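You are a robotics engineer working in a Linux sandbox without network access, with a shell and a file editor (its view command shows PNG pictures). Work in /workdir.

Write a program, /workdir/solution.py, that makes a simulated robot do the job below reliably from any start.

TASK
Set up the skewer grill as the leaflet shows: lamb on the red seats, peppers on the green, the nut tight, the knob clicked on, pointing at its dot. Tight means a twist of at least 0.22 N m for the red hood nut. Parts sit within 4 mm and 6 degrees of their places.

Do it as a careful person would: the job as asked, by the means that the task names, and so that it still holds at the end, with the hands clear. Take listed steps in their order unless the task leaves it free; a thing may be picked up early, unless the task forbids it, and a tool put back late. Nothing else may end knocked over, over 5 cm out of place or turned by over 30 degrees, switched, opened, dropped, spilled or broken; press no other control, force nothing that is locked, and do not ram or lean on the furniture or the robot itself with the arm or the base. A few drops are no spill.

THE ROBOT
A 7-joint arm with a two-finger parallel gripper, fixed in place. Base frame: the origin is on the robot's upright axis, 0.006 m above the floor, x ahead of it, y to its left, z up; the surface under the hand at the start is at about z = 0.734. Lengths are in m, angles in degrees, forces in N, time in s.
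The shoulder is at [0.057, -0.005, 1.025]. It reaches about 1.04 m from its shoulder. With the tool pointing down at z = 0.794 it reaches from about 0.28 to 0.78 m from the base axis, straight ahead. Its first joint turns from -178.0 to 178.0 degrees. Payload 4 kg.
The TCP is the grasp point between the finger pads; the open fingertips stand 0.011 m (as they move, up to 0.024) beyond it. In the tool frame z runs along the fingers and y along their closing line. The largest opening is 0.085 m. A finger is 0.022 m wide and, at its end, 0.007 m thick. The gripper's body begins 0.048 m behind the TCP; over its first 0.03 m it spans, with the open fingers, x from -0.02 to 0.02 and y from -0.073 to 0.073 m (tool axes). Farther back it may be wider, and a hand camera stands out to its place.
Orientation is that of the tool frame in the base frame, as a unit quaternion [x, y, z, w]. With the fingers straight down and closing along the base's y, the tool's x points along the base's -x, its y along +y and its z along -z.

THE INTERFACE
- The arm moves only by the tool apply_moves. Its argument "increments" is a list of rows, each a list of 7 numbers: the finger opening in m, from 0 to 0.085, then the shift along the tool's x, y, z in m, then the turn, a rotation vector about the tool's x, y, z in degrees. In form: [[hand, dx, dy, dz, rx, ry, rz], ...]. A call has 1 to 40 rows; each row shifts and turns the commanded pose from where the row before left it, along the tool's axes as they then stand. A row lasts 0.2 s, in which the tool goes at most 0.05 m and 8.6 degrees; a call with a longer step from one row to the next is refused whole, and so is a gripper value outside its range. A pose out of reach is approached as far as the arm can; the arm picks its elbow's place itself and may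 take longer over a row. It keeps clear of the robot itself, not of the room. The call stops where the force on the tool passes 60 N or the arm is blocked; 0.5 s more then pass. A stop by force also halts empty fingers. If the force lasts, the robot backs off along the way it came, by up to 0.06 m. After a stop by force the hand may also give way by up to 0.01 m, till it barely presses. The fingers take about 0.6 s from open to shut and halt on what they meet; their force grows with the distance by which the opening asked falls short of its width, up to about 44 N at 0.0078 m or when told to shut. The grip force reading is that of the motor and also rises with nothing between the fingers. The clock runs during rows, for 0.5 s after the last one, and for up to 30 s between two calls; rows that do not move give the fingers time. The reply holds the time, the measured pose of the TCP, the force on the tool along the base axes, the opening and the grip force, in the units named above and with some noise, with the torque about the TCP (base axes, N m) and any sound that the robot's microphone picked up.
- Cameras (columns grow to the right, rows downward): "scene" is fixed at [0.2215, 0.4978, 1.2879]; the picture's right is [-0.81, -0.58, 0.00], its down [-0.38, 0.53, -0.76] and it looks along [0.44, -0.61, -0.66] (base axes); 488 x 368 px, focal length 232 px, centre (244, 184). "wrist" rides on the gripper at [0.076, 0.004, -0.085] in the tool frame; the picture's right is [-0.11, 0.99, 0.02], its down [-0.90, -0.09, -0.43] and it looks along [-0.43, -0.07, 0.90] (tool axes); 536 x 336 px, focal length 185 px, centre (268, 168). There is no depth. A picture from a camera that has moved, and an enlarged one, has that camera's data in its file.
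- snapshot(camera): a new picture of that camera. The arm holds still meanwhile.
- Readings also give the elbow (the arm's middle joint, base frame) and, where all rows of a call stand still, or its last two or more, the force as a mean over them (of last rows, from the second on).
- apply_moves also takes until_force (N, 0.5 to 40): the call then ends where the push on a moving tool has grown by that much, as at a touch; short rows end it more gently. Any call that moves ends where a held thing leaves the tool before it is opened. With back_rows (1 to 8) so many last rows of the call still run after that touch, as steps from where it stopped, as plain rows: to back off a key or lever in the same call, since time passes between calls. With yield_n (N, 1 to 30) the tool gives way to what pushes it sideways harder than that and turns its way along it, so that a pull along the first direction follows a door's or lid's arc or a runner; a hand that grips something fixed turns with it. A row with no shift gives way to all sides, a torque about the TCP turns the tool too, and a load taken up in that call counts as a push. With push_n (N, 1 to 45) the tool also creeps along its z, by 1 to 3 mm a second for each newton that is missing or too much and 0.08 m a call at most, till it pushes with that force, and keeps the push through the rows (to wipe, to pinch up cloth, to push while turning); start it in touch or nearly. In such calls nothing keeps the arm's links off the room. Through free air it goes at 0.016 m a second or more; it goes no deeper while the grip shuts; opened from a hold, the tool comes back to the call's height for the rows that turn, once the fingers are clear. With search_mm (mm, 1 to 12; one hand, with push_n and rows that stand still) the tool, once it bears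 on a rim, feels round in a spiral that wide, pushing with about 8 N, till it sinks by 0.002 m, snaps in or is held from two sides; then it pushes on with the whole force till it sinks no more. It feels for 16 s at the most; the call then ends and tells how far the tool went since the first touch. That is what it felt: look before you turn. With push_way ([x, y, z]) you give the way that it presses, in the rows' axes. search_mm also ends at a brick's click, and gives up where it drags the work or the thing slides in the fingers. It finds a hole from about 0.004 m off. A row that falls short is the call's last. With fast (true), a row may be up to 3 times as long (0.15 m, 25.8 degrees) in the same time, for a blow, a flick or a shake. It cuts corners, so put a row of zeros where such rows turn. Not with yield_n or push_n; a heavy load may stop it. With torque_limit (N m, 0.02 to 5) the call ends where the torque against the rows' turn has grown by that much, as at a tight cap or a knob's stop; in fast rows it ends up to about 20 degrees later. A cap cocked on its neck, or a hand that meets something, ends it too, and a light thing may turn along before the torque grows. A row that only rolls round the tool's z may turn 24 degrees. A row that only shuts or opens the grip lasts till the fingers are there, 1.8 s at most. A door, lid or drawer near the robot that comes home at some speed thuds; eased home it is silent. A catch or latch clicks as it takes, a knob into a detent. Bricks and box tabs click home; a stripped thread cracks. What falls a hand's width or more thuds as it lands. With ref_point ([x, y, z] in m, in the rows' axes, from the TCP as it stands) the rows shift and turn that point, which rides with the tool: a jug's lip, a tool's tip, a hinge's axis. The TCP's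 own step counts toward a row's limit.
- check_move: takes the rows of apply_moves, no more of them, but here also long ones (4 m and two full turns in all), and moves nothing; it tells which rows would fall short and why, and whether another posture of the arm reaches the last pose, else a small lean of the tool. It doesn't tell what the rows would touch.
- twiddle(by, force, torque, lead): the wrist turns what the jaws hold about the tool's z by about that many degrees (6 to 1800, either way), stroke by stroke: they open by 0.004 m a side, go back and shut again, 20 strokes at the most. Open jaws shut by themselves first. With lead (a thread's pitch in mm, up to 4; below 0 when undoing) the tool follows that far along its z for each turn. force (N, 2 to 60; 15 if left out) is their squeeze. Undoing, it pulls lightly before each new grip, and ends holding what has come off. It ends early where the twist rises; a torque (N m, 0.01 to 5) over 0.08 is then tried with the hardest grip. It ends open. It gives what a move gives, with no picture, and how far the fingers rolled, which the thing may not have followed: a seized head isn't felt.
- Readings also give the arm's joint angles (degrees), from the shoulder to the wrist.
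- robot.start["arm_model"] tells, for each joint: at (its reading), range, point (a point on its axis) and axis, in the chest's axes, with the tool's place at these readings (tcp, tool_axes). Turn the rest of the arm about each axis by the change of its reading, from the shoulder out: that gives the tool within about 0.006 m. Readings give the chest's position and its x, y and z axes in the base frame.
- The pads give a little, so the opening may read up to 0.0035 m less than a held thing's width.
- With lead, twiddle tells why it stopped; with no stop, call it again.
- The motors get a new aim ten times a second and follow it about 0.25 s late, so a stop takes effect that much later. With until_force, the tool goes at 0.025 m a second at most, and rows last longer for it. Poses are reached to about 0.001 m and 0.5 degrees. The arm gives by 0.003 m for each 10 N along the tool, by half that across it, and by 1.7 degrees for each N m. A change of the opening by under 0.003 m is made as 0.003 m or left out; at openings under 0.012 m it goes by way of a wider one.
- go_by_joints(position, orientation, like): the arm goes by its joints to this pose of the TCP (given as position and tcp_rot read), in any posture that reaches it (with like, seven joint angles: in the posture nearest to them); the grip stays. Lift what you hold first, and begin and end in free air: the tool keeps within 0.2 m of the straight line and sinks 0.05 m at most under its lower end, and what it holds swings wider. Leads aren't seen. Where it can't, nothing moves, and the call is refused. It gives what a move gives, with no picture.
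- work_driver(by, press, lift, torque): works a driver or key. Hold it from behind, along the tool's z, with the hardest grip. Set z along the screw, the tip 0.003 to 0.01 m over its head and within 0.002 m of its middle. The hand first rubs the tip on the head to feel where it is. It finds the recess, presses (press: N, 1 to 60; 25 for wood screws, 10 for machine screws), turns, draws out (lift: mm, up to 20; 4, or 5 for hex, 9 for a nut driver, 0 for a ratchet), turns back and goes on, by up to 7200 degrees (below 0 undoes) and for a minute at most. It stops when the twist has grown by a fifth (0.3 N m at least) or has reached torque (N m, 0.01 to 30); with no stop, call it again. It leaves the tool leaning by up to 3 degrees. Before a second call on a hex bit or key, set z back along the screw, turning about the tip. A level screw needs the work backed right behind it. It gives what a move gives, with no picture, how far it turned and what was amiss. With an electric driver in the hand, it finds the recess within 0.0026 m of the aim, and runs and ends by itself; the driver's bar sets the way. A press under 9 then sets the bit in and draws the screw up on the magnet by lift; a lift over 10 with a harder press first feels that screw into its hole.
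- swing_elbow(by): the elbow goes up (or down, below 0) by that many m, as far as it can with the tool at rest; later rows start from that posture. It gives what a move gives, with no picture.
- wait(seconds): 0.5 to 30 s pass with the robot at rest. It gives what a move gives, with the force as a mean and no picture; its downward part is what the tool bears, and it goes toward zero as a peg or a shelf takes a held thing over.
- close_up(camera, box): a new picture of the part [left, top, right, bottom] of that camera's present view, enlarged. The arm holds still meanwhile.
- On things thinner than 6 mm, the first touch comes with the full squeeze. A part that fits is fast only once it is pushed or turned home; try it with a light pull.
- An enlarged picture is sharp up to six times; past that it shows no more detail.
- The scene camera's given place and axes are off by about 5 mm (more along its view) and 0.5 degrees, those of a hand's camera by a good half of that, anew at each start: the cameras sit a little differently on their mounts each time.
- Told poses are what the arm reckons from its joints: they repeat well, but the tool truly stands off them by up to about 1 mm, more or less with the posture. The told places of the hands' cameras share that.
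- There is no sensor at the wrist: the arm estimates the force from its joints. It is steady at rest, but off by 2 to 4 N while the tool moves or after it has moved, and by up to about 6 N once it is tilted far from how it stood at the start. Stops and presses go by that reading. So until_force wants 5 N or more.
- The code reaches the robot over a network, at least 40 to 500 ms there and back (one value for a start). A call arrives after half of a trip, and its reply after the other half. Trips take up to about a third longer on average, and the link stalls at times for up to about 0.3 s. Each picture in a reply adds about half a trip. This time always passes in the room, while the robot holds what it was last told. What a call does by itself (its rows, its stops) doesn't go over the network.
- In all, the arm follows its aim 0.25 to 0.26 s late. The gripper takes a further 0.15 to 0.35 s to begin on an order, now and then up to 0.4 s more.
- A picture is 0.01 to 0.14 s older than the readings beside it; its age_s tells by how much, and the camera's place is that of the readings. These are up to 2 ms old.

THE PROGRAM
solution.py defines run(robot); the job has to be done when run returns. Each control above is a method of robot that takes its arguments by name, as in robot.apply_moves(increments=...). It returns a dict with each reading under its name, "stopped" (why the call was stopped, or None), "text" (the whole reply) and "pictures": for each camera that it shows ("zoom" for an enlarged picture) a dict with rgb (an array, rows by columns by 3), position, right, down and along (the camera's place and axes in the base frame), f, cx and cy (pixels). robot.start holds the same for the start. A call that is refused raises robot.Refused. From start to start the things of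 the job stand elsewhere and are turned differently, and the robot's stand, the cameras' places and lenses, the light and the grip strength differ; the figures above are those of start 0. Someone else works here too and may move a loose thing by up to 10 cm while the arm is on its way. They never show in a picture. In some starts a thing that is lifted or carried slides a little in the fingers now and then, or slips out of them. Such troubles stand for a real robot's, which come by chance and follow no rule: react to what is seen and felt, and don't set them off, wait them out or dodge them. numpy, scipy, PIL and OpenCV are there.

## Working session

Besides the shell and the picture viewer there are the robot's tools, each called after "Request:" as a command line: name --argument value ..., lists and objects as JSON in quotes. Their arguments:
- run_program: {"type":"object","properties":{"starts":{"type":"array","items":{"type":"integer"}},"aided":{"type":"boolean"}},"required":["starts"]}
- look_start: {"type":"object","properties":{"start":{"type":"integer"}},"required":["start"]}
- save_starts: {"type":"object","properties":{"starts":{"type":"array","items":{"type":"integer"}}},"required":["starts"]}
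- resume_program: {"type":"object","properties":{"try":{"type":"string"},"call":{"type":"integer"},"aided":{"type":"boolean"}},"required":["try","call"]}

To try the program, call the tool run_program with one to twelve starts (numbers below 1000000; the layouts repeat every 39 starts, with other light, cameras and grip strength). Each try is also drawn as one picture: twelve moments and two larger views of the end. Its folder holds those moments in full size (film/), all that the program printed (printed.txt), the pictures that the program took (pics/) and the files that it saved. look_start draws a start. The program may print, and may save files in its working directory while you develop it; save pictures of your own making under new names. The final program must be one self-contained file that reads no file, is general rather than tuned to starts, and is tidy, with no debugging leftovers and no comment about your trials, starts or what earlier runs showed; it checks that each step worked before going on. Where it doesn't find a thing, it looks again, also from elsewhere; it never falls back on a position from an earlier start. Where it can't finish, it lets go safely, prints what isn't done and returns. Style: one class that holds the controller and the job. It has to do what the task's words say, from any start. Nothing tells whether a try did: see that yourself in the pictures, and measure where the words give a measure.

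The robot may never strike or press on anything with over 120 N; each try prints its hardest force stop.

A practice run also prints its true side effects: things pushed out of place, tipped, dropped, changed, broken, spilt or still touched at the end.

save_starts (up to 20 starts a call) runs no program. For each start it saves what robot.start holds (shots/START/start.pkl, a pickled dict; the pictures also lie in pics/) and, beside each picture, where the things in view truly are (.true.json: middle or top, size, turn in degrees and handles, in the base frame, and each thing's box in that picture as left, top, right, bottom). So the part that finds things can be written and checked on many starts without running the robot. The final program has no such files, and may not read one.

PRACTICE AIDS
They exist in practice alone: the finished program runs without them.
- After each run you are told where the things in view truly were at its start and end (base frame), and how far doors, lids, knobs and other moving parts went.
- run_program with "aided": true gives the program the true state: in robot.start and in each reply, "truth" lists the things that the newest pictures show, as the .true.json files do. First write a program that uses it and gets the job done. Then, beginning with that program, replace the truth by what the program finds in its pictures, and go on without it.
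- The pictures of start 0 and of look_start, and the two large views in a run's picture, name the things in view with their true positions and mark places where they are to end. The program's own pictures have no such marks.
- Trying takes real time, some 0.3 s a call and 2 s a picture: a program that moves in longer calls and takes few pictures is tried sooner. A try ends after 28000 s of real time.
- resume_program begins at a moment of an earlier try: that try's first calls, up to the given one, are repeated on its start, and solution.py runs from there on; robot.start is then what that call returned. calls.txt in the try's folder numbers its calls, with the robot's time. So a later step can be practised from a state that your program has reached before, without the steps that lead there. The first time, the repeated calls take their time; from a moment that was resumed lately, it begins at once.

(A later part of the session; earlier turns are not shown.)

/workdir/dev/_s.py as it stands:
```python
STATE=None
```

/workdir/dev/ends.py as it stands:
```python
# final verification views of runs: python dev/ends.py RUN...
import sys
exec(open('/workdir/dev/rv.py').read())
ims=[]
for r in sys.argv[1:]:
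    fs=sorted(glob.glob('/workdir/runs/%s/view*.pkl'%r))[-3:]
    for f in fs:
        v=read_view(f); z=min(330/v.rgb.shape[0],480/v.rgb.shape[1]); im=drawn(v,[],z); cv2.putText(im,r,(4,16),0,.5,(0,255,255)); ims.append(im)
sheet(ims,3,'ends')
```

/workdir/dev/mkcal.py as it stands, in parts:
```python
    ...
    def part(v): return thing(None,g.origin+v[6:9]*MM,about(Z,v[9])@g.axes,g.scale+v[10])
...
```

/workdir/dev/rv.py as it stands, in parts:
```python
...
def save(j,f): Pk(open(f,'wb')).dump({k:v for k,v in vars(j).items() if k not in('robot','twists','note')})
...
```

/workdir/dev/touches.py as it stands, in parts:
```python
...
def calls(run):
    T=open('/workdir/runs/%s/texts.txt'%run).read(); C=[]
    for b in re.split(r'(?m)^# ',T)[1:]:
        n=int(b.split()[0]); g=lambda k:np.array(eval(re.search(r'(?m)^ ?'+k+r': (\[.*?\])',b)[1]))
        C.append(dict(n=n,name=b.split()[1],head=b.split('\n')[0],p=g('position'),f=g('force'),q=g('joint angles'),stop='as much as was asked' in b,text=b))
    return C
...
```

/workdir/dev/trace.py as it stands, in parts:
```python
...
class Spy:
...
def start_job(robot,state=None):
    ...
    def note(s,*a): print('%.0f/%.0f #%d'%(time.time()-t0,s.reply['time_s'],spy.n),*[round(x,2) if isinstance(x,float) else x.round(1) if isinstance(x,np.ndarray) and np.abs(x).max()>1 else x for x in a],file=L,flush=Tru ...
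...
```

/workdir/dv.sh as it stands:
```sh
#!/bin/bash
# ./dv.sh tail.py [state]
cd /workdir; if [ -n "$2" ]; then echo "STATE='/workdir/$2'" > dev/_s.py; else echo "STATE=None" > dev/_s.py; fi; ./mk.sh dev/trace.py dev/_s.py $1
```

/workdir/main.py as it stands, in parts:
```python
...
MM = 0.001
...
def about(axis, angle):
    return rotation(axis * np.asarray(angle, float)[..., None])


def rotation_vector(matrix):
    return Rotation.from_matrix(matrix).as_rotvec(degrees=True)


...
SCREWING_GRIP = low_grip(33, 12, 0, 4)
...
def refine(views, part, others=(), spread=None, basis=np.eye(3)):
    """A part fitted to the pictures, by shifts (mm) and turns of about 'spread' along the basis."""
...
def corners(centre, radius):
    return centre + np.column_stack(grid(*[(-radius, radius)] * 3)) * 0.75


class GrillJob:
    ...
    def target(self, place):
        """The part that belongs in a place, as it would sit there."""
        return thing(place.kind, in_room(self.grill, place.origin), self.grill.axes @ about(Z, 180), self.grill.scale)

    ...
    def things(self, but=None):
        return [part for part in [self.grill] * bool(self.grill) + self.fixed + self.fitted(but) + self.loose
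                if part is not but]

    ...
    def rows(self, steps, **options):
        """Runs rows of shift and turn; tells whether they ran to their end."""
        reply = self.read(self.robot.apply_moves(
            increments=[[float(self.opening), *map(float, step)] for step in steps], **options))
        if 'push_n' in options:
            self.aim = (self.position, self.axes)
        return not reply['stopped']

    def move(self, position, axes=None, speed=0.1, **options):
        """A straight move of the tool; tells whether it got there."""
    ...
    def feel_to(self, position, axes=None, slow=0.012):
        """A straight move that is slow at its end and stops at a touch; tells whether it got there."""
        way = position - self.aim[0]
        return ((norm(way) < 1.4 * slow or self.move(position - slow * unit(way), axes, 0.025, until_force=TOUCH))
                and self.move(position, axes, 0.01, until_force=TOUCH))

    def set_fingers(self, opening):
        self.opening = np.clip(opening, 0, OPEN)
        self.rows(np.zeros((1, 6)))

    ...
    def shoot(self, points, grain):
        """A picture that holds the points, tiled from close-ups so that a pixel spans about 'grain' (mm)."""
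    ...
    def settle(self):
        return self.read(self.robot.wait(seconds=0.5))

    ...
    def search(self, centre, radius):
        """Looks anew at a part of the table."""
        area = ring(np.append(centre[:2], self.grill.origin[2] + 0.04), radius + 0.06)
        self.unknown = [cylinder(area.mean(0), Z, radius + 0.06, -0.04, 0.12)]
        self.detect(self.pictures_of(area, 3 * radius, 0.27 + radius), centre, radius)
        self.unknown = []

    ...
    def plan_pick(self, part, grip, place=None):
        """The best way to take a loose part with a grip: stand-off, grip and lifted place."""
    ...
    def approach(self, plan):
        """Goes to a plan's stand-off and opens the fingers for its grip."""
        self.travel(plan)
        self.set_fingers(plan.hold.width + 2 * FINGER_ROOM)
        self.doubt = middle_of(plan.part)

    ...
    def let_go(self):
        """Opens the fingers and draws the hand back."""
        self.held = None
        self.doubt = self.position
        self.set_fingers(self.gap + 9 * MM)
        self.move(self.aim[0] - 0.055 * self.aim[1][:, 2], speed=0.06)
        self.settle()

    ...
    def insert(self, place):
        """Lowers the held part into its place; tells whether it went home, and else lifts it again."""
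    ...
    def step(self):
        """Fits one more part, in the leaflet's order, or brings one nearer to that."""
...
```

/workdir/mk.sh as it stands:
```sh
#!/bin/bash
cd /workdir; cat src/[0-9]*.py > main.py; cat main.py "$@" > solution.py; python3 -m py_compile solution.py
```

Request:
run_program --starts '[12,22,31,33,77,64]'

```text
start 12: the program ran to its end; ended at 1305 s after 795 calls; force stops 0; side effects: none; picture: runs/024_start12/film.png
truly, at the start (base frame, m): skewer grill middle [0.428, 0.075, 0.856], turned -69.0 degrees; drip cup middle [0.402, 0.238, 0.772], turned -104.0 degrees; drip cup middle [0.334, 0.325, 0.772], turned 87.0 degrees; drip cup middle [0.325, 0.249, 0.772], turned 170.0 degrees; drip cup middle [0.474, 0.402, 0.772], turned 24.0 degrees; drip cup middle [0.456, 0.311, 0.772], turned 26.0 degrees; drip cup middle [0.462, 0.23, 0.772], turned 77.0 degrees; lamb skewer middle [0.569, -0.083, 0.828], turned -78.0 degrees; pepper skewer middle [0.567, -0.215, 0.828], turned -65.0 degrees; lamb skewer middle [0.644, -0.12, 0.761], turned -27.0 degrees; pepper skewer middle [0.648, -0.252, 0.762], turned 3.0 degrees; lamb skewer middle [0.57, -0.17, 0.828], turned -89.0 degrees; pepper skewer middle [0.699, -0.275, 0.762], turned 141.0 degrees; heater guard middle [0.657, 0.387, 0.809], turned 136.0 degrees; grill hood middle [0.409, -0.149, 0.77], turned -167.0 degrees; red hood nut middle [0.573, 0.3, 0.767], turned 144.0 degrees
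truly, at the end (base frame, m): skewer grill middle [0.428, 0.075, 0.856], turned -69.0 degrees; drip cup middle [0.491, 0.131, 0.799], turned -89.0 degrees; drip cup middle [0.413, 0.037, 0.799], turned -34.0 degrees; drip cup middle [0.391, 0.093, 0.799], turned -49.0 degrees; drip cup middle [0.475, 0.027, 0.799], turned 28.0 degrees; drip cup middle [0.513, 0.074, 0.799], turned 89.0 degrees; lamb skewer middle [0.493, 0.135, 0.861], turned -62.0 degrees; pepper skewer middle [0.515, 0.07, 0.861], turned -14.0 degrees; lamb skewer middle [0.391, 0.097, 0.861], turned 4.0 degrees; lamb skewer middle [0.472, 0.03, 0.861], turned -62.0 degrees; pepper skewer middle [0.41, 0.035, 0.861], turned 160.0 degrees; heater guard middle [0.452, 0.085, 0.847], turned 102.0 degrees; grill hood middle [0.452, 0.083, 0.942], turned -105.0 degrees; red hood nut middle [0.452, 0.084, 0.967], turned 88.0 degrees; orange timer knob middle [0.338, 0.04, 0.788], turned -68.0 degrees; skewer board middle [0.452, -0.197, 0.764], turned -89.0 degrees
Mishap: things near the hood are not where they were.
The grill is set up.

start 22: the program ran to its end; ended at 1812 s after 1003 calls; force stops 0; side effects: none; picture: runs/024_start22/film.png
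truly, at the start (base frame, m): skewer grill middle [0.414, 0.137, 0.856], turned -86.0 degrees; drip cup middle [0.312, 0.45, 0.773], turned 126.0 degrees; drip cup middle [0.288, 0.399, 0.773], turned 176.0 degrees; drip cup middle [0.308, 0.258, 0.773], turned 107.0 degrees; drip cup middle [0.414, 0.461, 0.773], turned 135.0 degrees; drip cup middle [0.395, 0.39, 0.773], turned 66.0 degrees; drip cup middle [0.41, 0.299, 0.773], turned -45.0 degrees; lamb skewer middle [0.642, -0.01, 0.764], turned -167.0 degrees; pepper skewer middle [0.588, -0.127, 0.829], turned -81.0 degrees; lamb skewer middle [0.574, -0.043, 0.829], turned -81.0 degrees; pepper skewer middle [0.736, -0.122, 0.764], turned -35.0 degrees; lamb skewer middle [0.579, -0.081, 0.829], turned -59.0 degrees; pepper skewer middle [0.666, -0.247, 0.765], turned 143.0 degrees; heater guard middle [0.572, 0.523, 0.81], turned -92.0 degrees; grill hood middle [0.424, -0.126, 0.772], turned -52.0 degrees; red hood nut middle [0.587, 0.424, 0.759], turned -18.0 degrees
truly, at the end (base frame, m): skewer grill middle [0.413, 0.135, 0.856], turned -87.0 degrees; drip cup middle [0.386, 0.103, 0.801], turned 121.0 degrees; drip cup middle [0.383, 0.164, 0.801], turned -121.0 degrees; drip cup middle [0.491, 0.109, 0.801], turned 80.0 degrees; drip cup middle [0.44, 0.077, 0.801], turned -82.0 degrees; lamb skewer middle [0.385, 0.167, 0.861], turned -26.0 degrees; pepper skewer middle [0.494, 0.107, 0.861], turned 94.0 degrees; pepper skewer middle [0.387, 0.106, 0.861], turned 72.0 degrees; lamb skewer middle [0.444, 0.079, 0.861], turned -23.0 degrees; heater guard middle [0.437, 0.135, 0.848], turned -84.0 degrees; grill hood middle [0.437, 0.136, 0.94], turned -30.0 degrees; red hood nut middle [0.437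, 0.137, 0.965], turned 157.0 degrees; orange timer knob middle [0.396, 0.39, 0.77], turned 135.0 degrees
Mishap: things near the knob are not where they were.
Mishap: things near the knob are not where they were.
Mishap: things near the knob are not where they were.
Mishap: things near the knob are not where they were.
Mishap: things near the knob are not where they were.
Mishap: things near the knob are not where they were.
Not done: knob

start 31: the program ran to its end; ended at 1519 s after 738 calls; force stops 0; side effects: none; picture: runs/024_start31/film.png
truly, at the start (base frame, m): skewer grill middle [0.416, 0.113, 0.838], turned -107.0 degrees; drip cup middle [0.363, 0.437, 0.756], turned -165.0 degrees; drip cup middle [0.42, 0.33, 0.756], turned -70.0 degrees; drip cup middle [0.359, 0.257, 0.756], turned 158.0 degrees; drip cup middle [0.445, 0.45, 0.756], turned 114.0 degrees; drip cup middle [0.481, 0.368, 0.756], turned 157.0 degrees; drip cup middle [0.446, 0.253, 0.756], turned 168.0 degrees; lamb skewer middle [0.594, -0.089, 0.747], turned -178.0 degrees; pepper skewer middle [0.59, -0.234, 0.748], turned 10.0 degrees; lamb skewer middle [0.527, -0.136, 0.811], turned -104.0 degrees; pepper skewer middle [0.513, -0.261, 0.811], turned -62.0 degrees; lamb skewer middle [0.523, -0.178, 0.811], turned -95.0 degrees; pepper skewer middle [0.581, -0.324, 0.747], turned -176.0 degrees; heater guard middle [0.648, 0.444, 0.793], turned -128.0 degrees; grill hood middle [0.372, -0.24, 0.755], turned 128.0 degrees; red hood nut middle [0.564, 0.341, 0.752], turned -23.0 degrees
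truly, at the end (base frame, m): skewer grill middle [0.416, 0.113, 0.838], turned -107.0 degrees; drip cup middle [0.399, 0.15, 0.784], turned -105.0 degrees; drip cup middle [0.498, 0.119, 0.784], turned -84.0 degrees; drip cup middle [0.48, 0.063, 0.784], turned 100.0 degrees; drip cup middle [0.382, 0.092, 0.784], turned -80.0 degrees; drip cup middle [0.422, 0.05, 0.784], turned -6.0 degrees; drip cup middle [0.457, 0.163, 0.784], turned -70.0 degrees; lamb skewer middle [0.423, 0.045, 0.843], turned 167.0 degrees; pepper skewer middle [0.479, 0.058, 0.843], turned 63.0 degrees; lamb skewer middle [0.499, 0.122, 0.843], turned -67.0 degrees; pepper skewer middle [0.458, 0.166, 0.843], turned -18.0 degrees; lamb skewer middle [0.399, 0.154, 0.843], turned -62.0 degrees; pepper skewer middle [0.379, 0.094, 0.843], turned 180.0 degrees; heater guard middle [0.439, 0.105, 0.83], turned 179.0 degrees; grill hood middle [0.44, 0.105, 0.922], turned 132.0 degrees; red hood nut middle [0.439, 0.106, 0.946], turned 69.0 degrees
Mishap: the hood slipped out of the fingers.
The grill is set up.

start 33: the program ran to its end; ended at 1330 s after 738 calls; force stops 0; side effects: none; picture: runs/024_start33/film.png
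truly, at the start (base frame, m): skewer grill middle [0.482, 0.06, 0.855], turned -90.0 degrees; drip cup middle [0.401, 0.428, 0.761], turned -174.0 degrees; drip cup middle [0.383, 0.331, 0.761], turned -137.0 degrees; drip cup middle [0.375, 0.266, 0.761], turned -23.0 degrees; drip cup middle [0.493, 0.398, 0.761], turned -18.0 degrees; drip cup middle [0.451, 0.315, 0.761], turned 168.0 degrees; drip cup middle [0.456, 0.221, 0.761], turned -138.0 degrees; lamb skewer middle [0.616, -0.141, 0.824], turned -102.0 degrees; pepper skewer middle [0.585, -0.283, 0.824], turned -102.0 degrees; lamb skewer middle [0.605, -0.192, 0.824], turned -116.0 degrees; pepper skewer middle [0.575, -0.329, 0.824], turned -102.0 degrees; lamb skewer middle [0.518, -0.207, 0.762], turned 169.0 degrees; pepper skewer middle [0.686, -0.373, 0.753], turned -58.0 degrees; heater guard middle [0.681, 0.303, 0.803], turned 36.0 degrees; grill hood middle [0.373, -0.272, 0.761], turned 2.0 degrees; red hood nut middle [0.563, 0.309, 0.757], turned 17.0 degrees
truly, at the end (base frame, m): skewer grill middle [0.483, 0.06, 0.855], turned -90.0 degrees; drip cup middle [0.452, 0.028, 0.793], turned -25.0 degrees; drip cup middle [0.51, 0.125, 0.793], turned -135.0 degrees; drip cup middle [0.567, 0.027, 0.793], turned -22.0 degrees; drip cup middle [0.453, 0.094, 0.793], turned 100.0 degrees; drip cup middle [0.509, -0.006, 0.793], turned 111.0 degrees; drip cup middle [0.567, 0.093, 0.793], turned -143.0 degrees; lamb skewer middle [0.514, -0.006, 0.86], turned -56.0 degrees; pepper skewer middle [0.509, 0.128, 0.86], turned 122.0 degrees; lamb skewer middle [0.57, 0.091, 0.86], turned -56.0 degrees; pepper skewer middle [0.569, 0.023, 0.86], turned -71.0 degrees; lamb skewer middle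 [0.451, 0.09, 0.86], turned 139.0 degrees; pepper skewer middle [0.453, 0.024, 0.86], turned -40.0 degrees; heater guard middle [0.509, 0.06, 0.845], turned 33.0 degrees; grill hood middle [0.509, 0.059, 0.948], turned 86.0 degrees; red hood nut middle [0.51, 0.059, 0.975], turned 154.0 degrees
The grill is set up.

start 77: the program ran to its end; ended at 2155 s after 1106 calls; force stops 0; side effects: none; picture: runs/024_start77/film.png
truly, at the start (base frame, m): skewer grill middle [0.47, 0.253, 0.858], turned -88.0 degrees; drip cup middle [0.296, 0.549, 0.771], turned -18.0 degrees; drip cup middle [0.364, 0.486, 0.771], turned 24.0 degrees; drip cup middle [0.358, 0.393, 0.771], turned 28.0 degrees; drip cup middle [0.405, 0.594, 0.771], turned 156.0 degrees; drip cup middle [0.437, 0.505, 0.771], turned 12.0 degrees; drip cup middle [0.45, 0.44, 0.771], turned 117.0 degrees; lamb skewer middle [0.68, 0.128, 0.761], turned -168.0 degrees; pepper skewer middle [0.644, 0.001, 0.829], turned -65.0 degrees; lamb skewer middle [0.607, 0.083, 0.829], turned -47.0 degrees; pepper skewer middle [0.743, -0.052, 0.762], turned -172.0 degrees; lamb skewer middle [0.548, 0.015, 0.77], turned -145.0 degrees; pepper skewer middle [0.719, -0.091, 0.77], turned 12.0 degrees; heater guard middle [0.485, 0.597, 0.819], turned -125.0 degrees; grill hood middle [0.498, -0.138, 0.77], turned -75.0 degrees; red hood nut middle [0.623, 0.533, 0.756], turned -63.0 degrees
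truly, at the end (base frame, m): skewer grill middle [0.476, 0.256, 0.858], turned -92.0 degrees; drip cup middle [0.449, 0.288, 0.8], turned 123.0 degrees; drip cup middle [0.509, 0.313, 0.806], turned 49.0 degrees; drip cup middle [0.555, 0.222, 0.8], turned 3.0 degrees; drip cup middle [0.447, 0.225, 0.8], turned 125.0 degrees; drip cup middle [0.501, 0.192, 0.8], turned -51.0 degrees; drip cup middle [0.558, 0.284, 0.8], turned 97.0 degrees; lamb skewer middle [0.453, 0.286, 0.862], turned -17.0 degrees; pepper skewer middle [0.551, 0.219, 0.862], turned 116.0 degrees; lamb skewer middle [0.562, 0.284, 0.862], turned -16.0 degrees; pepper skewer middle [0.451, 0.224, 0.862], turned -15.0 degrees; lamb skewer middle [0.503, 0.188, 0.862], turned -164.0 degrees; pepper skewer middle [0.527, 0.289, 0.861], turned -83.0 degrees; heater guard middle [0.502, 0.255, 0.849], turned -139.0 degrees; grill hood middle [0.503, 0.254, 0.945], turned -129.0 degrees; red hood nut middle [0.502, 0.255, 0.971], turned 162.0 degrees
Mishap: things near the pepper skewer are not where they were.
Mishap: the pepper skewer slipped out of the fingers.
Mishap: the pepper skewer slipped out of the fingers.
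Mishap: the nut does not seem to sit in its place.
Mishap: the knob was not gripped.
Mishap: the knob was not gripped.
Mishap: the knob was not gripped.
The grill is set up.

start 64: the program ran to its end; ended at 1393 s after 730 calls; force stops 2, the hardest at 60 N; side effects: none; picture: runs/024_start64/film.png
truly, at the start (base frame, m): skewer grill middle [0.453, 0.271, 0.854], turned -82.0 degrees; drip cup middle [0.194, 0.388, 0.767], turned 120.0 degrees; drip cup middle [0.273, 0.416, 0.772], turned -97.0 degrees; drip cup middle [0.256, 0.363, 0.772], turned -99.0 degrees; drip cup middle [0.245, 0.547, 0.772], turned -138.0 degrees; drip cup middle [0.335, 0.469, 0.772], turned 85.0 degrees; drip cup middle [0.336, 0.409, 0.772], turned 30.0 degrees; lamb skewer middle [0.661, 0.211, 0.827], turned -65.0 degrees; pepper skewer middle [0.714, 0.097, 0.827], turned -80.0 degrees; lamb skewer middle [0.679, 0.173, 0.827], turned -65.0 degrees; pepper skewer middle [0.789, 0.089, 0.763], turned -20.0 degrees; lamb skewer middle [0.696, 0.135, 0.827], turned -65.0 degrees; pepper skewer middle [0.719, -0.037, 0.769], turned 111.0 degrees; heater guard middle [0.403, 0.663, 0.808], turned -74.0 degrees; grill hood middle [0.519, 0.013, 0.771], turned 162.0 degrees; red hood nut middle [0.427, 0.573, 0.764], turned 124.0 degrees
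truly, at the end (base frame, m): skewer grill middle [0.453, 0.271, 0.854], turned -81.0 degrees; drip cup middle [0.429, 0.236, 0.799], turned 0.0 degrees; drip cup middle [0.467, 0.335, 0.799], turned -94.0 degrees; drip cup middle [0.42, 0.295, 0.799], turned 46.0 degrees; drip cup middle [0.485, 0.215, 0.799], turned 121.0 degrees; drip cup middle [0.532, 0.252, 0.799], turned 28.0 degrees; drip cup middle [0.524, 0.313, 0.799], turned 83.0 degrees; lamb skewer middle [0.522, 0.316, 0.859], turned -67.0 degrees; pepper skewer middle [0.535, 0.251, 0.859], turned -54.0 degrees; lamb skewer middle [0.487, 0.211, 0.859], turned 109.0 degrees; pepper skewer middle [0.432, 0.232, 0.859], turned 166.0 degrees; lamb skewer middle [0.424, 0.296, 0.859], turned 160.0 degrees; pepper skewer middle [0.471, 0.335, 0.859], turned -55.0 degrees; heater guard middle [0.477, 0.273, 0.846], turned -70.0 degrees; grill hood middle [0.476, 0.274, 0.938], turned -147.0 degrees; red hood nut middle [0.477, 0.274, 0.962], turned -10.0 degrees
The grill is set up.
```

```bash
cd /workdir; grep -n "PLAN hood" runs/024_start77/log.txt; ./lg -a 820 1110 024_start77 | cut -c1-200
```

```text
202:1447/1205 #712 PLAN hood [ 0.499 -0.137  0.755] -10.72 [0.    0.    0.188] [-0.  0. -1.]
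== 024_start77 2582/2122 refused 0
#841 sits nut 0.73 [-0.6 1.1 0.4] 2.48
call 844 twiddle {'stopped': 'the twist at the wrist rose to the torque asked for', 'fingers rolled': 98.0, 'strokes': 3} F [-0.1, -0.8, -0.1]
#844 rolled 98.0
#848 sits nut 0.68 [-0.3 1. 1.2] 1.51
#848 PLAN knob [0.607 0.466 0.744] -3.04 [0.127 0. 0.032] [-0.669 0. -0.743]
#853 pregrasp 0.58 0.6 [-0.085 0.019 0.166]
call 856 apply_moves {'stopped': 'touch'} F [-0.4, 1.1, 1.2]
#859 MISHAP the knob was not gripped
#884 inspect 0.4 [0.151 0.732 0.] -0.78
#884 sits knob 0.09 [-3.3 -1. -0.1] 2.13
#908 PLAN knob [0.606 0.466 0.744] 1.26 [0.127 0. 0.032] [-0.53 0. -0.848]
#913 pregrasp 0.66 0.66 [-0.025 0.008 0.014]
call 916 apply_moves {'stopped': 'touch'} F [-0.4, -0.5, -0.9]
#919 MISHAP the knob was not gripped
#944 inspect 0.4 [-0.2 0.078 0.] -0.03
#944 sits knob 0.1 [-3.8 -0.7 -0.1] 2.22
#968 PLAN knob [0.607 0.466 0.745] 3.26 [0.127 0. 0.032] [-0.407 0. -0.914]
#972 pregrasp 0.66 0.64 [-0.02 0.008 -0.464]
call 975 apply_moves {'stopped': 'touch'} F [-0.4, 0.1, 0.1]
#979 MISHAP the knob was not gripped
#1003 inspect 0.4 [0.038 -0.188 0.] -0.11
#1003 sits knob 0.11 [-3.8 -0.4 0.2] 1.91
#1027 found knob [0.608 0.469 0.756] 0.68 2
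#1027 PLAN knob [0.607 0.469 0.745] 5.64 [0.127 0. 0.032] [-0.342 0. -0.94]
#1031 pregrasp 0.67 0.62 [-0.049 -0.001 -0.014]
#1038 hold 0.66 [-0.948 0.465 0.415] [0.1 -3.4 1.1]
REFUSED 1039 go_by_joints it found no way there; nothing moved [30. 7. -30. 112. 24. 56. 107.]
#1044 hold 0.76 [1.9 -0.2 0.6] [-0. 5. -1.2]
#1045 grill 0.5 388 [0.999 0.62 -0.]
call 1048 apply_moves {'stopped': 'touch'} F [0.5, -0.3, -0.1]
#1048 height 11.31
call 1049 apply_moves {'stopped': 'stopped in row 6: it sank and bears again, or is held from two sides; the commanded pose is now the measured one', 'the tool went since the first touch': [-0.0044, 0
call 1050 apply_moves {'stopped': 'touch'} F [0.4, -0.9, -0.3]
#1050 searched 2.05
#1054 sits knob 0.68 [-1.2 1. 1.] 1.41
#1066 pointer 0.76 [-1.6 0.6 1.] 0.6
call 1077 apply_moves {'heard': 'snap'} F [-5.2, -5.7, 44.4]
#1083 END [] cpu 347 mem 716
```

```bash
cd /workdir && python dev/ends.py 024_start77 024_start64 024_start22 024_start31 2>&1 | tail -3
```

```text
(no output)
```

View /workdir/v/ends.png

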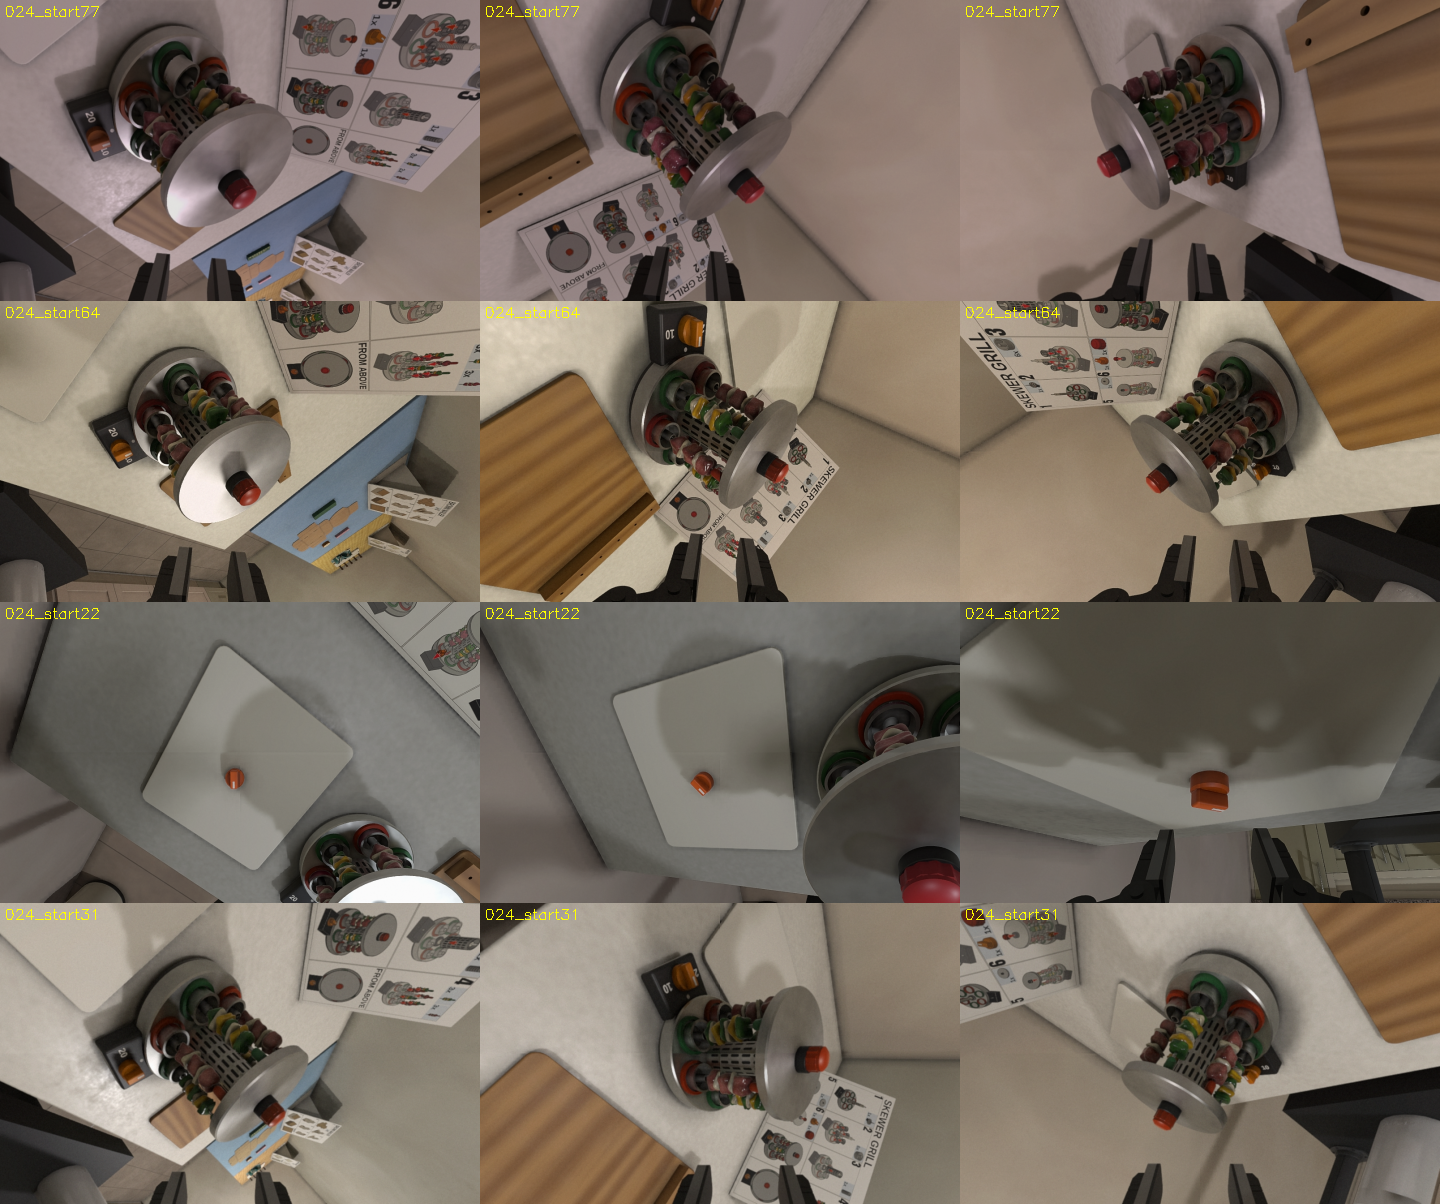

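```bash
cd /workdir && ./lg -a 680 841 024_start77 | cut -c1-220; ./lg -a 640 800 024_start22 | cut -c1-200
```

```text
== 024_start77 2582/2122 refused 0
#682 after
#687 sits pepper 0.72 [-0.2 0.4 1.5] 1.19
#712 inspect 0.53 [0.225 -0.354 0.] -0.17
#712 sits guard 0.7 [-0.089 -0.881 0.849] 0.05
#712 sits pepper 0.7 [0.7 0. 1.7] 2.53
#712 sits lamb 0.65 [-0.8 0.3 1.3] 2.99
#712 sits pepper 0.61 [0.1 0.4 1.4] 3.27
#712 sits lamb 0.67 [-0.1 -0.2 1.8] 3.1
#712 sits pepper 0.55 [0.4 -0.5 1.] 3.71
#712 sits lamb 0.59 [-0. -0.7 1.4] 3.16
#712 sits hood 0.09 [0.615 0.883 0.394] 0.23
#712 PLAN hood [0.499 -0.137 0.755] -10.72 [0. 0. 0.188] [-0. 0. -1.]
#718 pregrasp 0.58 0.67 [-0.157 -0.19 0.066]
#728 hold 0.75 [-0.267 0.036 0.061] [0.088 0.074 0.]
#735 hold 0.75 [-0.035 0.038 -0.031] [0.001 0.131 0.]
call 741 apply_moves {'stopped': 'touch'} F [0.4, -0.7, 1.0]
#741 height 2.42
#748 sits hood 0.72 [-0.2 0.1 2.6] 0.05
#748 PLAN nut [0.623 0.534 0.745] -8.89 [0. 0. 0.226] [0.259 0. -0.966]
#755 pregrasp 0.75 0.79 [0.146 -0.052 -0.039]
#762 hold 0.7 [-0.491 0.287 0.001] [-0.321 -0.349 -0.078]
#766 hold 0.69 [0.015 -0.677 0.097] [0.883 -0.166 0.239]
#767 grill 0.32 297 [-1.2 0. 0.]
call 771 apply_moves {'stopped': 'touch'} F [1.3, -0.4, 1.4]
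#771 height 2.11
#775 sits nut 0.82 [-0.599 -0.688 0.549] 1.66
#778 sits nut 0.8 [-0.2 -0.5 1.5] 0.35
call 781 twiddle {'fingers rolled': 720.0, 'strokes': 6} F [0.4, 0.4, -0.7]
call 782 twiddle {'fingers rolled': 720.0, 'strokes': 6} F [-0.5, 1.4, -1.1]
call 783 twiddle {'fingers rolled': 415.0, 'strokes': 8} F [0.3, -0.6, -1.1]
call 784 twiddle {'fingers rolled': 570.0, 'strokes': 5} F [-0.4, 0.0, -0.7]
call 785 twiddle {'stopped': 'the grip shut on nothing', 'fingers rolled': 0.0, 'strokes': 0} F [-1.1, -1.2, -0.9]
#785 rolled 2515.0
#789 sits nut 0.77 [5.6 0.1 -0.3] 2.55
#789 MISHAP the nut does not seem to sit in its place
#814 inspect 0.34 [7.1 -0. 0.] -3.28
#814 sits nut 0.72 [-0.2 0.8 1.5] 0.32
#841 sits nut 0.73 [-0.6 1.1 0.4] 2.48
call 844 twiddle {'stopped': 'the twist at the wrist rose to the torque asked for', 'fingers rolled': 98.0, 'strokes': 3} F [-0.1, -0.8, -0.1]
== 024_start22 2009/1812 refused 0
#640 sits hood 0.76 [-0.1 -0.6 1.5] 0.08
#640 PLAN nut [0.588 0.424 0.747] -7.45 [0. 0. 0.226] [-0. 0. -1.]
#646 pregrasp 0.79 0.76 [-0.229 -0.233 0.523]
#653 hold 0.8 [-0.373 0.043 0.486] [-0.016 -0.198 -0.001]
#657 hold 0.78 [-0.365 -0.302 0.351] [0.2 -1.2 0.]
#658 grill 0.41 342 [-0.396 -0.649 0.]
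call 661 apply_moves {'stopped': 'touch'} F [-2.2, -2.7, -0.4]
#661 height 2.46
#665 sits nut 0.83 [-1.8 -1.7 0.5] 0.9
#668 sits nut 0.81 [-1.9 -1.4 0.3] 0.32
call 671 twiddle {'fingers rolled': 720.0, 'strokes': 5} F [0.1, -1.1, 0.2]
call 672 twiddle {'fingers rolled': 720.0, 'strokes': 5} F [0.8, 0.2, 0.2]
call 673 twiddle {'fingers rolled': 720.0, 'strokes': 5} F [-0.5, -0.3, 0.2]
call 674 twiddle {'stopped': 'the twist at the wrist rose to the torque asked for', 'fingers rolled': 453.0, 'strokes': 5} F [-0.6, -0.9, -0.3]
#674 rolled 2613.0
#678 sits nut 0.79 [-0.7 -2.2 1.4] 1.31
#678 PLAN knob [0.575 0.323 0.747] 5.49 None [-0. 0. -1.]
#683 pregrasp 0.72 0.65 [-0.072 -0.204 0.45]
#690 hold 0.69 [-0.812 0.124 0.522] [-0.2 -4.2 0.5]
#720 found knob [0.395 0.391 0.767] 0.79 1
#720 PLAN knob [0.395 0.391 0.757] -0.47 [0.127 0. 0.032] [-0.669 0. -0.743]
#726 pregrasp 0.78 0.0 [0.001 0. 0.002]
#726 MISHAP things near the knob are not where they were
#750 inspect 0.52 [-1.1 -2. 0.] -0.58
#750 sits knob 0.03 [-0.591 -0.459 -0.551] 0.87
#774 PLAN knob [0.395 0.391 0.757] -0.64 [0.127 0. 0.032] [-0.669 0. -0.743]
#780 pregrasp 0.73 0.0 [-0.003 0.013 0.064]
#780 MISHAP things near the knob are not where they were
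```

```bash
cd /workdir && sed -n '/^# 779 /,/^# 788 /p' runs/024_start77/texts.txt | grep -v -e chest -e elbow | cut -c1-260 | tr '\n' ' ' | sed 's/# 7/\n#7/g'; echo; grep -h twiddle runs/02[124]*/log.txt | sed "s/'stopped': 'the twist at the wrist rose to the torque asked for'/TORQUE/; s/'fingers rolled'//; s/'strokes'//; s/ *call //; s/ twiddle//; s/F .*//" | tr '\n' ' ' | sed 's/\(TORQUE[^}]*}\)/\1\n/g'
```

```text
#779 apply_moves {'increments': (11, [0.0443, 0.0, 0.0, 0.0048, 0.0, 0.0, 0.0]), 'until_force': 6}   time_s: 1309.9 position: [0.4954, 0.2543, 1.0051] tcp_rot: [0.97, -0.244, -0.001, 0.0] force: [0.7, -0.8, 0.8] torque: [0.22, -0.05, 0.09] finger_gap: 0.0445 finger_force: 0.0 joint angles: [29.9, 28.5, -0.2, 76.3, 0.0, 75.4, -58.4] joints allow a turn about the tool's z of: [160.0, -280.0] 
#780 apply_moves {'increments': (6, [0.0443, 0.0, -0.0, 0.002, 0.0, 0.0, 0.0]), 'until_force': 6}   time_s: 1311.9 position: [0.4954, 0.2543, 0.9935] tcp_rot: [0.97, -0.244, -0.001, 0.0] force: [0.5, -0.5, 0.7] torque: [0.23, -0.05, 0.15] finger_gap: 0.0445 finger_force: 0.1 joint angles: [29.9, 28.9, -0.2, 77.8, 0.0, 73.4, -58.4] joints allow a turn about the tool's z of: [160.0, -280.0] 
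#781 twiddle {'by': 720, 'torque': 0.42, 'lead': 1.25}   time_s: 1374.5 position: [0.4957, 0.2534, 0.9914] tcp_rot: [0.969, -0.249, 0.0, -0.003] force: [0.4, 0.4, -0.7] mean force: [0.41, 0.38, -0.7] torque: [0.0, 0.1, 0.04] finger_gap: 0.0506 finger_force: 0.0 joint angles: [39.8, 29.0, 16.2, 78.8, -8.4, 73.2, -51.9] fingers rolled: 720.0 strokes: 6 
#782 twiddle {'by': 720, 'torque': 0.42, 'lead': 1.25}   time_s: 1437.6 position: [0.4952, 0.2533, 0.9888] tcp_rot: [0.967, -0.255, 0.0, -0.013] force: [-0.5, 1.4, -1.1] mean force: [-0.48, 1.28, -1.14] torque: [-0.07, -0.08, 0.15] finger_gap: 0.0493 finger_force: 0.1 joint angles: [39.7, 28.4, 16.6, 80.3, -9.5, 71.5, -51.6] fingers rolled: 720.0 strokes: 6 
#783 twiddle {'by': 720, 'torque': 0.42, 'lead': 1.25}   time_s: 1502.3 position: [0.4978, 0.2537, 0.9829] tcp_rot: [-0.297, 0.955, 0.009, 0.007] force: [0.3, -0.6, -1.1] mean force: [0.71, -0.91, -1.89] torque: [0.2, -0.04, -0.01] finger_gap: 0.0496 finger_force: 0.1 joint angles: [65.9, 41.3, 68.5, 81.5, -39.5, 82.1, -143.0] fingers rolled: 415.0 strokes: 8 
#784 twiddle {'by': 720, 'torque': 0.42, 'lead': 1.25}   time_s: 1564.0 position: [0.4982, 0.2533, 0.983] tcp_rot: [0.162, 0.987, 0.009, 0.003] force: [-0.4, 0.0, -0.7] mean force: [-0.39, 0.01, -0.74] torque: [0.2, -0.24, 0.11] finger_gap: 0.0486 finger_force: 0.1 joint angles: [65.9, 71.5, 116.1, 81.3, -74.8, 117.4, -175.4] fingers rolled: 570.0 strokes: 5 
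#785 twiddle {'by': 720, 'torque': 0.42, 'lead': 1.25}   time_s: 1583.0 position: [0.4797, 0.2722, 0.9748] tcp_rot: [0.987, -0.161, -0.009, -0.012] force: [-1.1, -1.2, -0.9] mean force: [-1.61, -0.7, -1.33] torque: [0.3, -0.02, 0.03] finger_gap: 0.0 finger_force: 32.9 joint angles: [71.5, 48.8, 81.7, 82.8, -49.6, 89.5, -10.9] fingers rolled: 0.0 strokes: 0 stopped: the grip shut on nothing 
#786 apply_moves {'increments': (1, [0.009, 0.0, 0.0, 0.0, 0.0, 0.0, 0.0])}   time_s: 1584.5 position: [0.4793, 0.2727, 0.9748] tcp_rot: [0.987, -0.161, -0.009, -0.012] force: [-1.9, 0.7, -0.6] mean force: [-1.47, -0.15, -0.71] torque: [0.35, 0.0, 0.01] finger_gap: 0.0096 finger_force: 0.1 joint angles: [71.6, 48.8, 81.7, 82.8, -49.6, 89.5, -11.0] joints allow a turn about the tool's z of: [170.0, -220.0] 
#787 apply_moves {'increments': (5, [0.009, -0.0, -0.0, -0.011, 0.0, 0.0, 0.0])}   time_s: 1586.4 position: [0.4808, 0.2705, 1.03] tcp_rot: [0.987, -0.161, -0.009, -0.012] force: [0.0, 0.0, -1.6] torque: [0.18, -0.09, -0.02] finger_gap: 0.0099 finger_force: 0.0 joint angles: [70.5, 45.5, 83.4, 75.9, -46.9, 96.1, -13.9] joints allow a turn about the tool's z of: [170.0, -220.0] 
#788 wait {'seconds': 0.5}  
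681 {'stops so far': '1, the hardest at 60 N', : 720.0, : 5}  682 {'stops so far': '1, the hardest at 60 N', : 720.0, : 5}  683 {'stops so far': '1, the hardest at 60 N', : 720.0, : 5}  684 {TORQUE, 'stops so far': '1, the hardest at 60 N', : 366.0, : 4}
  862 {: 720.0, : 5}  863 {: 720.0, : 5}  864 {TORQUE, : 510.0, : 5}
  768 {: 720.0, : 5}  769 {: 720.0, : 6}  770 {: 720.0, : 6}  771 {TORQUE, : 164.0, : 4}
  783 {: 720.0, : 6}  784 {: 720.0, : 6}  785 {TORQUE, : 368.0, : 5}
  721 {: 720.0, : 5}  722 {: 720.0, : 5}  723 {TORQUE, : 431.0, : 5}
  1081 {: 720.0, : 6}  1082 {: 720.0, : 6}  1083 {TORQUE, : 364.0, : 5}
  711 {: 720.0, : 5}  712 {: 720.0, : 5}  713 {TORQUE, : 610.0, : 6}
  778 {: 720.0, : 6}  779 {: 720.0, : 6}  780 {TORQUE, : 394.0, : 5}
  759 {: 720.0, : 5}  760 {: 720.0, : 5}  761 {: 720.0, : 5}  762 {TORQUE, : 356.0, : 4}
  1101 {: 720.0, : 6}  1102 {: 720.0, : 6}  1103 {TORQUE, : 466.0, : 5}
  710 {: 720.0, : 5}  711 {: 720.0, : 6}  712 {: 720.0, : 6}  713 {TORQUE, : 414.0, : 5}
  671 {: 720.0, : 5}  672 {: 720.0, : 5}  673 {: 720.0, : 5}  674 {TORQUE, : 453.0, : 5}
  654 {: 720.0, : 5}  655 {: 720.0, : 5}  656 {TORQUE, : 553.0, : 6}
  655 {: 720.0, : 5}  656 {: 720.0, : 5}  657 {TORQUE, : 581.0, : 6}
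  647 {'stops so far': '2, the hardest at 60 N', : 720.0, : 5}  648 {'stops so far': '2, the hardest at 60 N', : 720.0, : 5}  649 {'stops so far': '2, the hardest at 60 N', : 720.0, : 5}  650 {TORQUE, 'stops so far': '2, the hardest at 60 N', : 171.0, : 3}
  781 {: 720.0, : 6}  782 {: 720.0, : 6}  783 {: 415.0, : 8}  784 {: 570.0, : 5}  785 {'stopped': 'the grip shut on nothing', : 0.0, : 0}  844 {TORQUE, : 98.0, : 3}
  
```

```bash
cd /workdir && cat dev/touches.py | head -30; cat > dev/tw.py <<'E'
import sys,glob,os,re,numpy as np
sys.path.insert(0,'/workdir/dev'); from touches import calls
np.set_printoptions(precision=1,suppress=True,linewidth=200)
for d in sorted(sum((glob.glob('/workdir/runs/%s*'%a) for a in sys.argv[1:]),[])):
    run=os.path.basename(d); C=list(calls(run)); 
    for a,c in zip(C,C[1:]):
        if 'fingers rolled' in c['text']:
            g=lambda k,c=c:re.search(k+r': (.*)',c['text'])[1]
            if 'fingers rolled' not in a['text']: p0=np.array(a['p']); print(run,np.round(a['q']).astype(int))
            print('    ',c['n'],(np.array(c['p'])-p0)*1000,np.round(c['q']).astype(int),g('fingers rolled'),g('strokes'),'%.0fs'%(float(g('time_s'))-float(g('time_s',a))),'STOP' if 'stopped' in c['text'] else '')
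E
python dev/tw.py 022 024
```

```text
import re,sys,glob,numpy as np
np.set_printoptions(precision=1,suppress=True,linewidth=200)
def calls(run):
    T=open('/workdir/runs/%s/texts.txt'%run).read(); C=[]
    for b in re.split(r'(?m)^# ',T)[1:]:
        n=int(b.split()[0]); g=lambda k:np.array(eval(re.search(r'(?m)^ ?'+k+r': (\[.*?\])',b)[1]))
        C.append(dict(n=n,name=b.split()[1],head=b.split('\n')[0],p=g('position'),f=g('force'),q=g('joint angles'),stop='as much as was asked' in b,text=b))
    return C
if __name__=='__main__':
    run=sys.argv[1]; C=calls(run)
    for a,c in zip(C,C[1:]):
        if any(int(r.split('-')[0])<=c['n']<=int(r.split('-')[1]) for r in sys.argv[2:]):
            print(c['n'],c['name'][:5],'U' if 'until' in c['head'] else ' ',(c['p']-a['p'])*1000,c['f'],re.search(r'finger_gap: (\S+)',c['text'])[1],re.search(r'finger_force: (\S+)',c['text'])[1],'STOP' if c['stop'] else '')
022_start40 [25 42  1 55 -1 83 78]
     721 [-0.2 -1.2 -0.8] [ 34  42  22  57 -15  82 -93] 720.0 5 50s 
     722 [-0.3 -0.6 -1.5] [ 32  41  18  58 -13  81 -96] 720.0 5 61s 
     723 [-0.9 -0.9 -1.9] [22 41 -4 58  2 80 -9] 431.0 5 53s STOP
022_start50 [ 11  35  -1  67   0  77 -59]
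     1081 [ 0.7  0.1 -2.1] [ 15  36   7  66  -4  78 -56] 720.0 6 60s 
     1082 [ 0.7 -0.4 -2.9] [ 16  36   9  67  -5  78 -56] 720.0 6 62s 
     1083 [ 0.3  0.2 -4.4] [ 13  36   3  67  -1  78 -28] 364.0 5 43s STOP
022_start59 [ 20  14   0 101   0  65  22]
     711 [-0.3 -0.9 -1.6] [  37   14   20  103   -5   64 -152] 720.0 5 50s 
     712 [-0.4 -0.6 -2.9] [  34   14   18  102   -5   65 -153] 720.0 5 61s 
     713 [ 0.2 -0.1 -3.9] [ 15  14  -7 102   3  64 -15] 610.0 6 67s STOP
022_start63 [  6  28   0  80   0  72 -53]
     778 [-0.5  0.7 -1.9] [ 19  29  21  80 -10  74 -45] 720.0 6 62s 
     779 [-0.3  0.3 -3.6] [ 20  30  24  80 -12  74 -44] 720.0 6 64s 
     780 [ 0.   0.5 -5.2] [ 17  29  19  80  -9  73 -31] 394.0 5 43s STOP
022_start67 [ 7 36 -2 69  1 75 56]
     759 [-0.1 -0.1 -1.1] [  24   38   30   70  -19   77 -109] 720.0 5 50s 
     760 [ 0.   0.2 -3.7] [  22   38   27   70  -17   77 -111] 720.0 5 60s 
     761 [ 0.   0.4 -5.2] [  22   37   26   71  -17   75 -111] 720.0 5 60s 
     762 [-0.4  0.8 -5.5] [ 16  36  17  71 -12  74 -78] 356.0 4 41s STOP
022_start76 [-2 39  0 58  0 84 -7]
     1101 [ 0.  -0.3 -2.2] [-2 39  0 57  0 84 -6] 720.0 6 61s 
     1102 [ 0.5 -0.6 -4.2] [-2 40  1 57 -1 84 -6] 720.0 6 60s 
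     1103 [ 0.1 -0.1 -4.7] [  4  40  14  57 -10  85 -62] 466.0 5 44s STOP
024_start12 [ 10  16  -3  99   1  66 127]
     710 [ 0.7 -1.  -1. ] [ 23  16  14  99  -4  66 -48] 720.0 5 50s 
     711 [ 0.3 -0.3 -3.1] [ 45  19  43  99 -13  68 -38] 720.0 6 64s 
     712 [ 0.1 -0.2 -5.6] [ 45  20  44 100 -14  67 -38] 720.0 6 65s 
     713 [ 0.5 -0.2 -7.3] [ 44  20  42 100 -13  67 -45] 414.0 5 44s STOP
024_start22 [ 20  16   1  99   0  65 -87]
     671 [-0.8 -1.5 -1. ] [ 24  16   5  99  -2  65 -86] 720.0 5 61s 
     672 [-1.  -1.7 -2.7] [ 24  16   6 100  -3  64 -85] 720.0 5 60s 
     673 [-1.4 -1.4 -3.8] [ 24  16   6 100  -3  64 -86] 720.0 5 62s 
     674 [-0.3 -1.8 -4.4] [ 16  16  -4 100   1  64 -28] 453.0 5 54s STOP
024_start31 [ 15  16   0 102   0  62 -42]
     654 [-1.   0.1 -1.7] [  69   41   91  105  -42   79 -175] 720.0 5 55s 
     655 [-0.1  0.  -3.3] [  70   41   90  104  -42   79 -175] 720.0 5 63s 
     656 [-0.4  0.1 -4.8] [ 51  20  46 104 -15  62 -65] 553.0 6 67s STOP
024_start33 [ 7 22  0 88  0 70 10]
     655 [ 0.5  0.  -2.2] [  40   27   50   90  -22   73 -148] 720.0 5 53s 
     656 [ 0.3  0.  -4.7] [  41   28   52   90  -23   73 -146] 720.0 5 63s 
     657 [-0.1  0.  -6.3] [ 24  23  25  90 -11  69 -27] 581.0 6 68s STOP
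024_start64 [33 29 -1 80  0 72 57]
     647 [-0.6 -0.4 -1.9] [  51   30   29   80  -15   74 -110] 720.0 5 52s 
     648 [-0.4 -0.9 -4.9] [  50   30   29   81  -16   73 -110] 720.0 5 62s 
     649 [-1.2 -0.5 -5.6] [  50   30   28   82  -16   72 -110] 720.0 5 62s 
     650 [-1.2 -0.7 -5. ] [ 38  28  10  82  -7  70 -52] 171.0 3 27s STOP
024_start77 [ 30  29   0  78   0  73 -58]
     781 [ 0.3 -0.9 -2.1] [ 40  29  16  79  -8  73 -52] 720.0 6 63s 
     782 [-0.2 -1.  -4.7] [ 40  28  17  80 -10  72 -52] 720.0 6 63s 
     783 [  2.4  -0.6 -10.6] [  66   41   68   82  -40   82 -143] 415.0 8 65s 
     784 [  2.8  -1.  -10.5] [  66   72  116   81  -75  117 -175] 570.0 5 62s 
     785 [-15.7  17.9 -18.7] [ 72  49  82  83 -50  90 -11] 0.0 0 19s STOP
024_start77 [29 30 -2 78  1 72 36]
     844 [-0.4  0.5  0.2] [33 30  5 78 -3 73  0] 98.0 3 17s STOP
```

```bash
cd /workdir && cat > dev/t_nut3.py <<'E'

def run(robot):
    j,L=start_job(robot,STATE)
    def show(tag,ok=None):
        r=j.reply; j.note(tag,ok,((j.position-p0)/MM).round(1).tolist(),'roll %.1f'%rotation_vector(a0.T@j.axes)[2],'F',r['force'],'T',r['torque'],r['finger_gap'],r['finger_force'],np.round(j.joints[[0,2,6]]).tolist())
    try:
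        j.places=j.places[-3:-1]
        j.step(); j.step(); place=j.places[-1]; j.save()
        plan=j.plan_pick(j.target(place),SCREWING_GRIP,place); j.approach(plan)
        view=j.shoot(corners(plan.stops[1],.05),.3); seen=refine([view],plan.part,j.things(place),(1,1,0,0,0,0)); j.note('nut',seen.score,(seen.origin-plan.part.origin)/MM)
        p0,a0=plan.stops[1]+seen.origin-plan.part.origin,plan.axes
        j.move(p0+.04*Z); j.feel_to(p0); show('down')
        def roll(deg,n,lead=0,**o):
            j.aim=(j.aim[0]+j.aim[1][:,2]*lead*deg/360,j.aim[1]@about(Z,deg))
            return j.rows([[0,0,lead*deg/360/n,0,0,deg/n]]*n,**o)
        for lim in (.08,.12,.16,.22):
            roll(-48,2); show('back'); show('free %.2f'%lim,roll(48,2,torque_limit=lim)); j.move(p0,a0)
        roll(-60,3); total=0
        for k in range(26):
            j.set_fingers(plan.hold.width-4*MM); show('shut') if k%4==0 else 0
            ok=roll(120,6,1.25*MM,torque_limit=.2); show('stroke %d'%k,ok)
            if not ok: break
            j.set_fingers(plan.hold.width+9*MM); roll(-120,5)
        j.settle(); show('rest'); j.set_fingers(plan.hold.width+9*MM); show('open'); j.set_fingers(0); show('hard')
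        for k in range(25):
            roll(1.5,1); show('slow')
        j.set_fingers(plan.hold.width+9*MM); show('open'); roll(-30,2); j.set_fingers(0); show('hard')
        show('limit',roll(30,20,torque_limit=.45)); j.settle(); show('rest'); j.let_go()
    except BaseException: traceback.print_exc(file=L)
    L.close()
E
./dv.sh dev/t_nut3.py runs/022_start63/state0089.pkl
```

```text
(no output)
```

Request:
resume_program --try "022_start63" --call 89

```text
start 63: the program ran to its end; ended at 377 s after 178 calls; force stops 0; side effects: none; picture: runs/025_start63/film.png
truly, at the start (base frame, m): skewer grill middle [0.529, 0.044, 0.848], turned -81.0 degrees; drip cup middle [0.436, 0.37, 0.757], turned -57.0 degrees; drip cup middle [0.438, 0.291, 0.757], turned -152.0 degrees; drip cup middle [0.479, 0.22, 0.757], turned 9.0 degrees; drip cup middle [0.573, 0.374, 0.757], turned -147.0 degrees; drip cup middle [0.542, 0.319, 0.757], turned 29.0 degrees; drip cup middle [0.565, 0.232, 0.757], turned 173.0 degrees; lamb skewer middle [0.709, -0.069, 0.748], turned 50.0 degrees; pepper skewer middle [0.73, -0.189, 0.75], turned -148.0 degrees; lamb skewer middle [0.649, -0.142, 0.818], turned -78.0 degrees; pepper skewer middle [0.637, -0.303, 0.758], turned -178.0 degrees; lamb skewer middle [0.658, -0.187, 0.818], turned -78.0 degrees; pepper skewer middle [0.769, -0.257, 0.753], turned -4.0 degrees; heater guard middle [0.771, 0.365, 0.798], turned 57.0 degrees; grill hood middle [0.436, -0.198, 0.756], turned 150.0 degrees; red hood nut middle [0.612, 0.267, 0.752], turned 51.0 degrees
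truly, at the end (base frame, m): skewer grill middle [0.529, 0.044, 0.848], turned -81.0 degrees; drip cup middle [0.436, 0.37, 0.757], turned -57.0 degrees; drip cup middle [0.438, 0.291, 0.757], turned -152.0 degrees; drip cup middle [0.479, 0.22, 0.757], turned 9.0 degrees; drip cup middle [0.573, 0.374, 0.757], turned -147.0 degrees; drip cup middle [0.542, 0.319, 0.757], turned 29.0 degrees; drip cup middle [0.565, 0.232, 0.757], turned 173.0 degrees; lamb skewer middle [0.709, -0.069, 0.748], turned 50.0 degrees; pepper skewer middle [0.73, -0.189, 0.75], turned -148.0 degrees; lamb skewer middle [0.649, -0.142, 0.818], turned -78.0 degrees; pepper skewer middle [0.637, -0.303, 0.758], turned -178.0 degrees; lamb skewer middle [0.658, -0.187, 0.818], turned -78.0 degrees; pepper skewer middle [0.769, -0.257, 0.753], turned -4.0 degrees; heater guard middle [0.771, 0.365, 0.798], turned 57.0 degrees; grill hood middle [0.556, 0.047, 0.94], turned -142.0 degrees; red hood nut middle [0.556, 0.049, 0.967], turned 34.0 degrees
```

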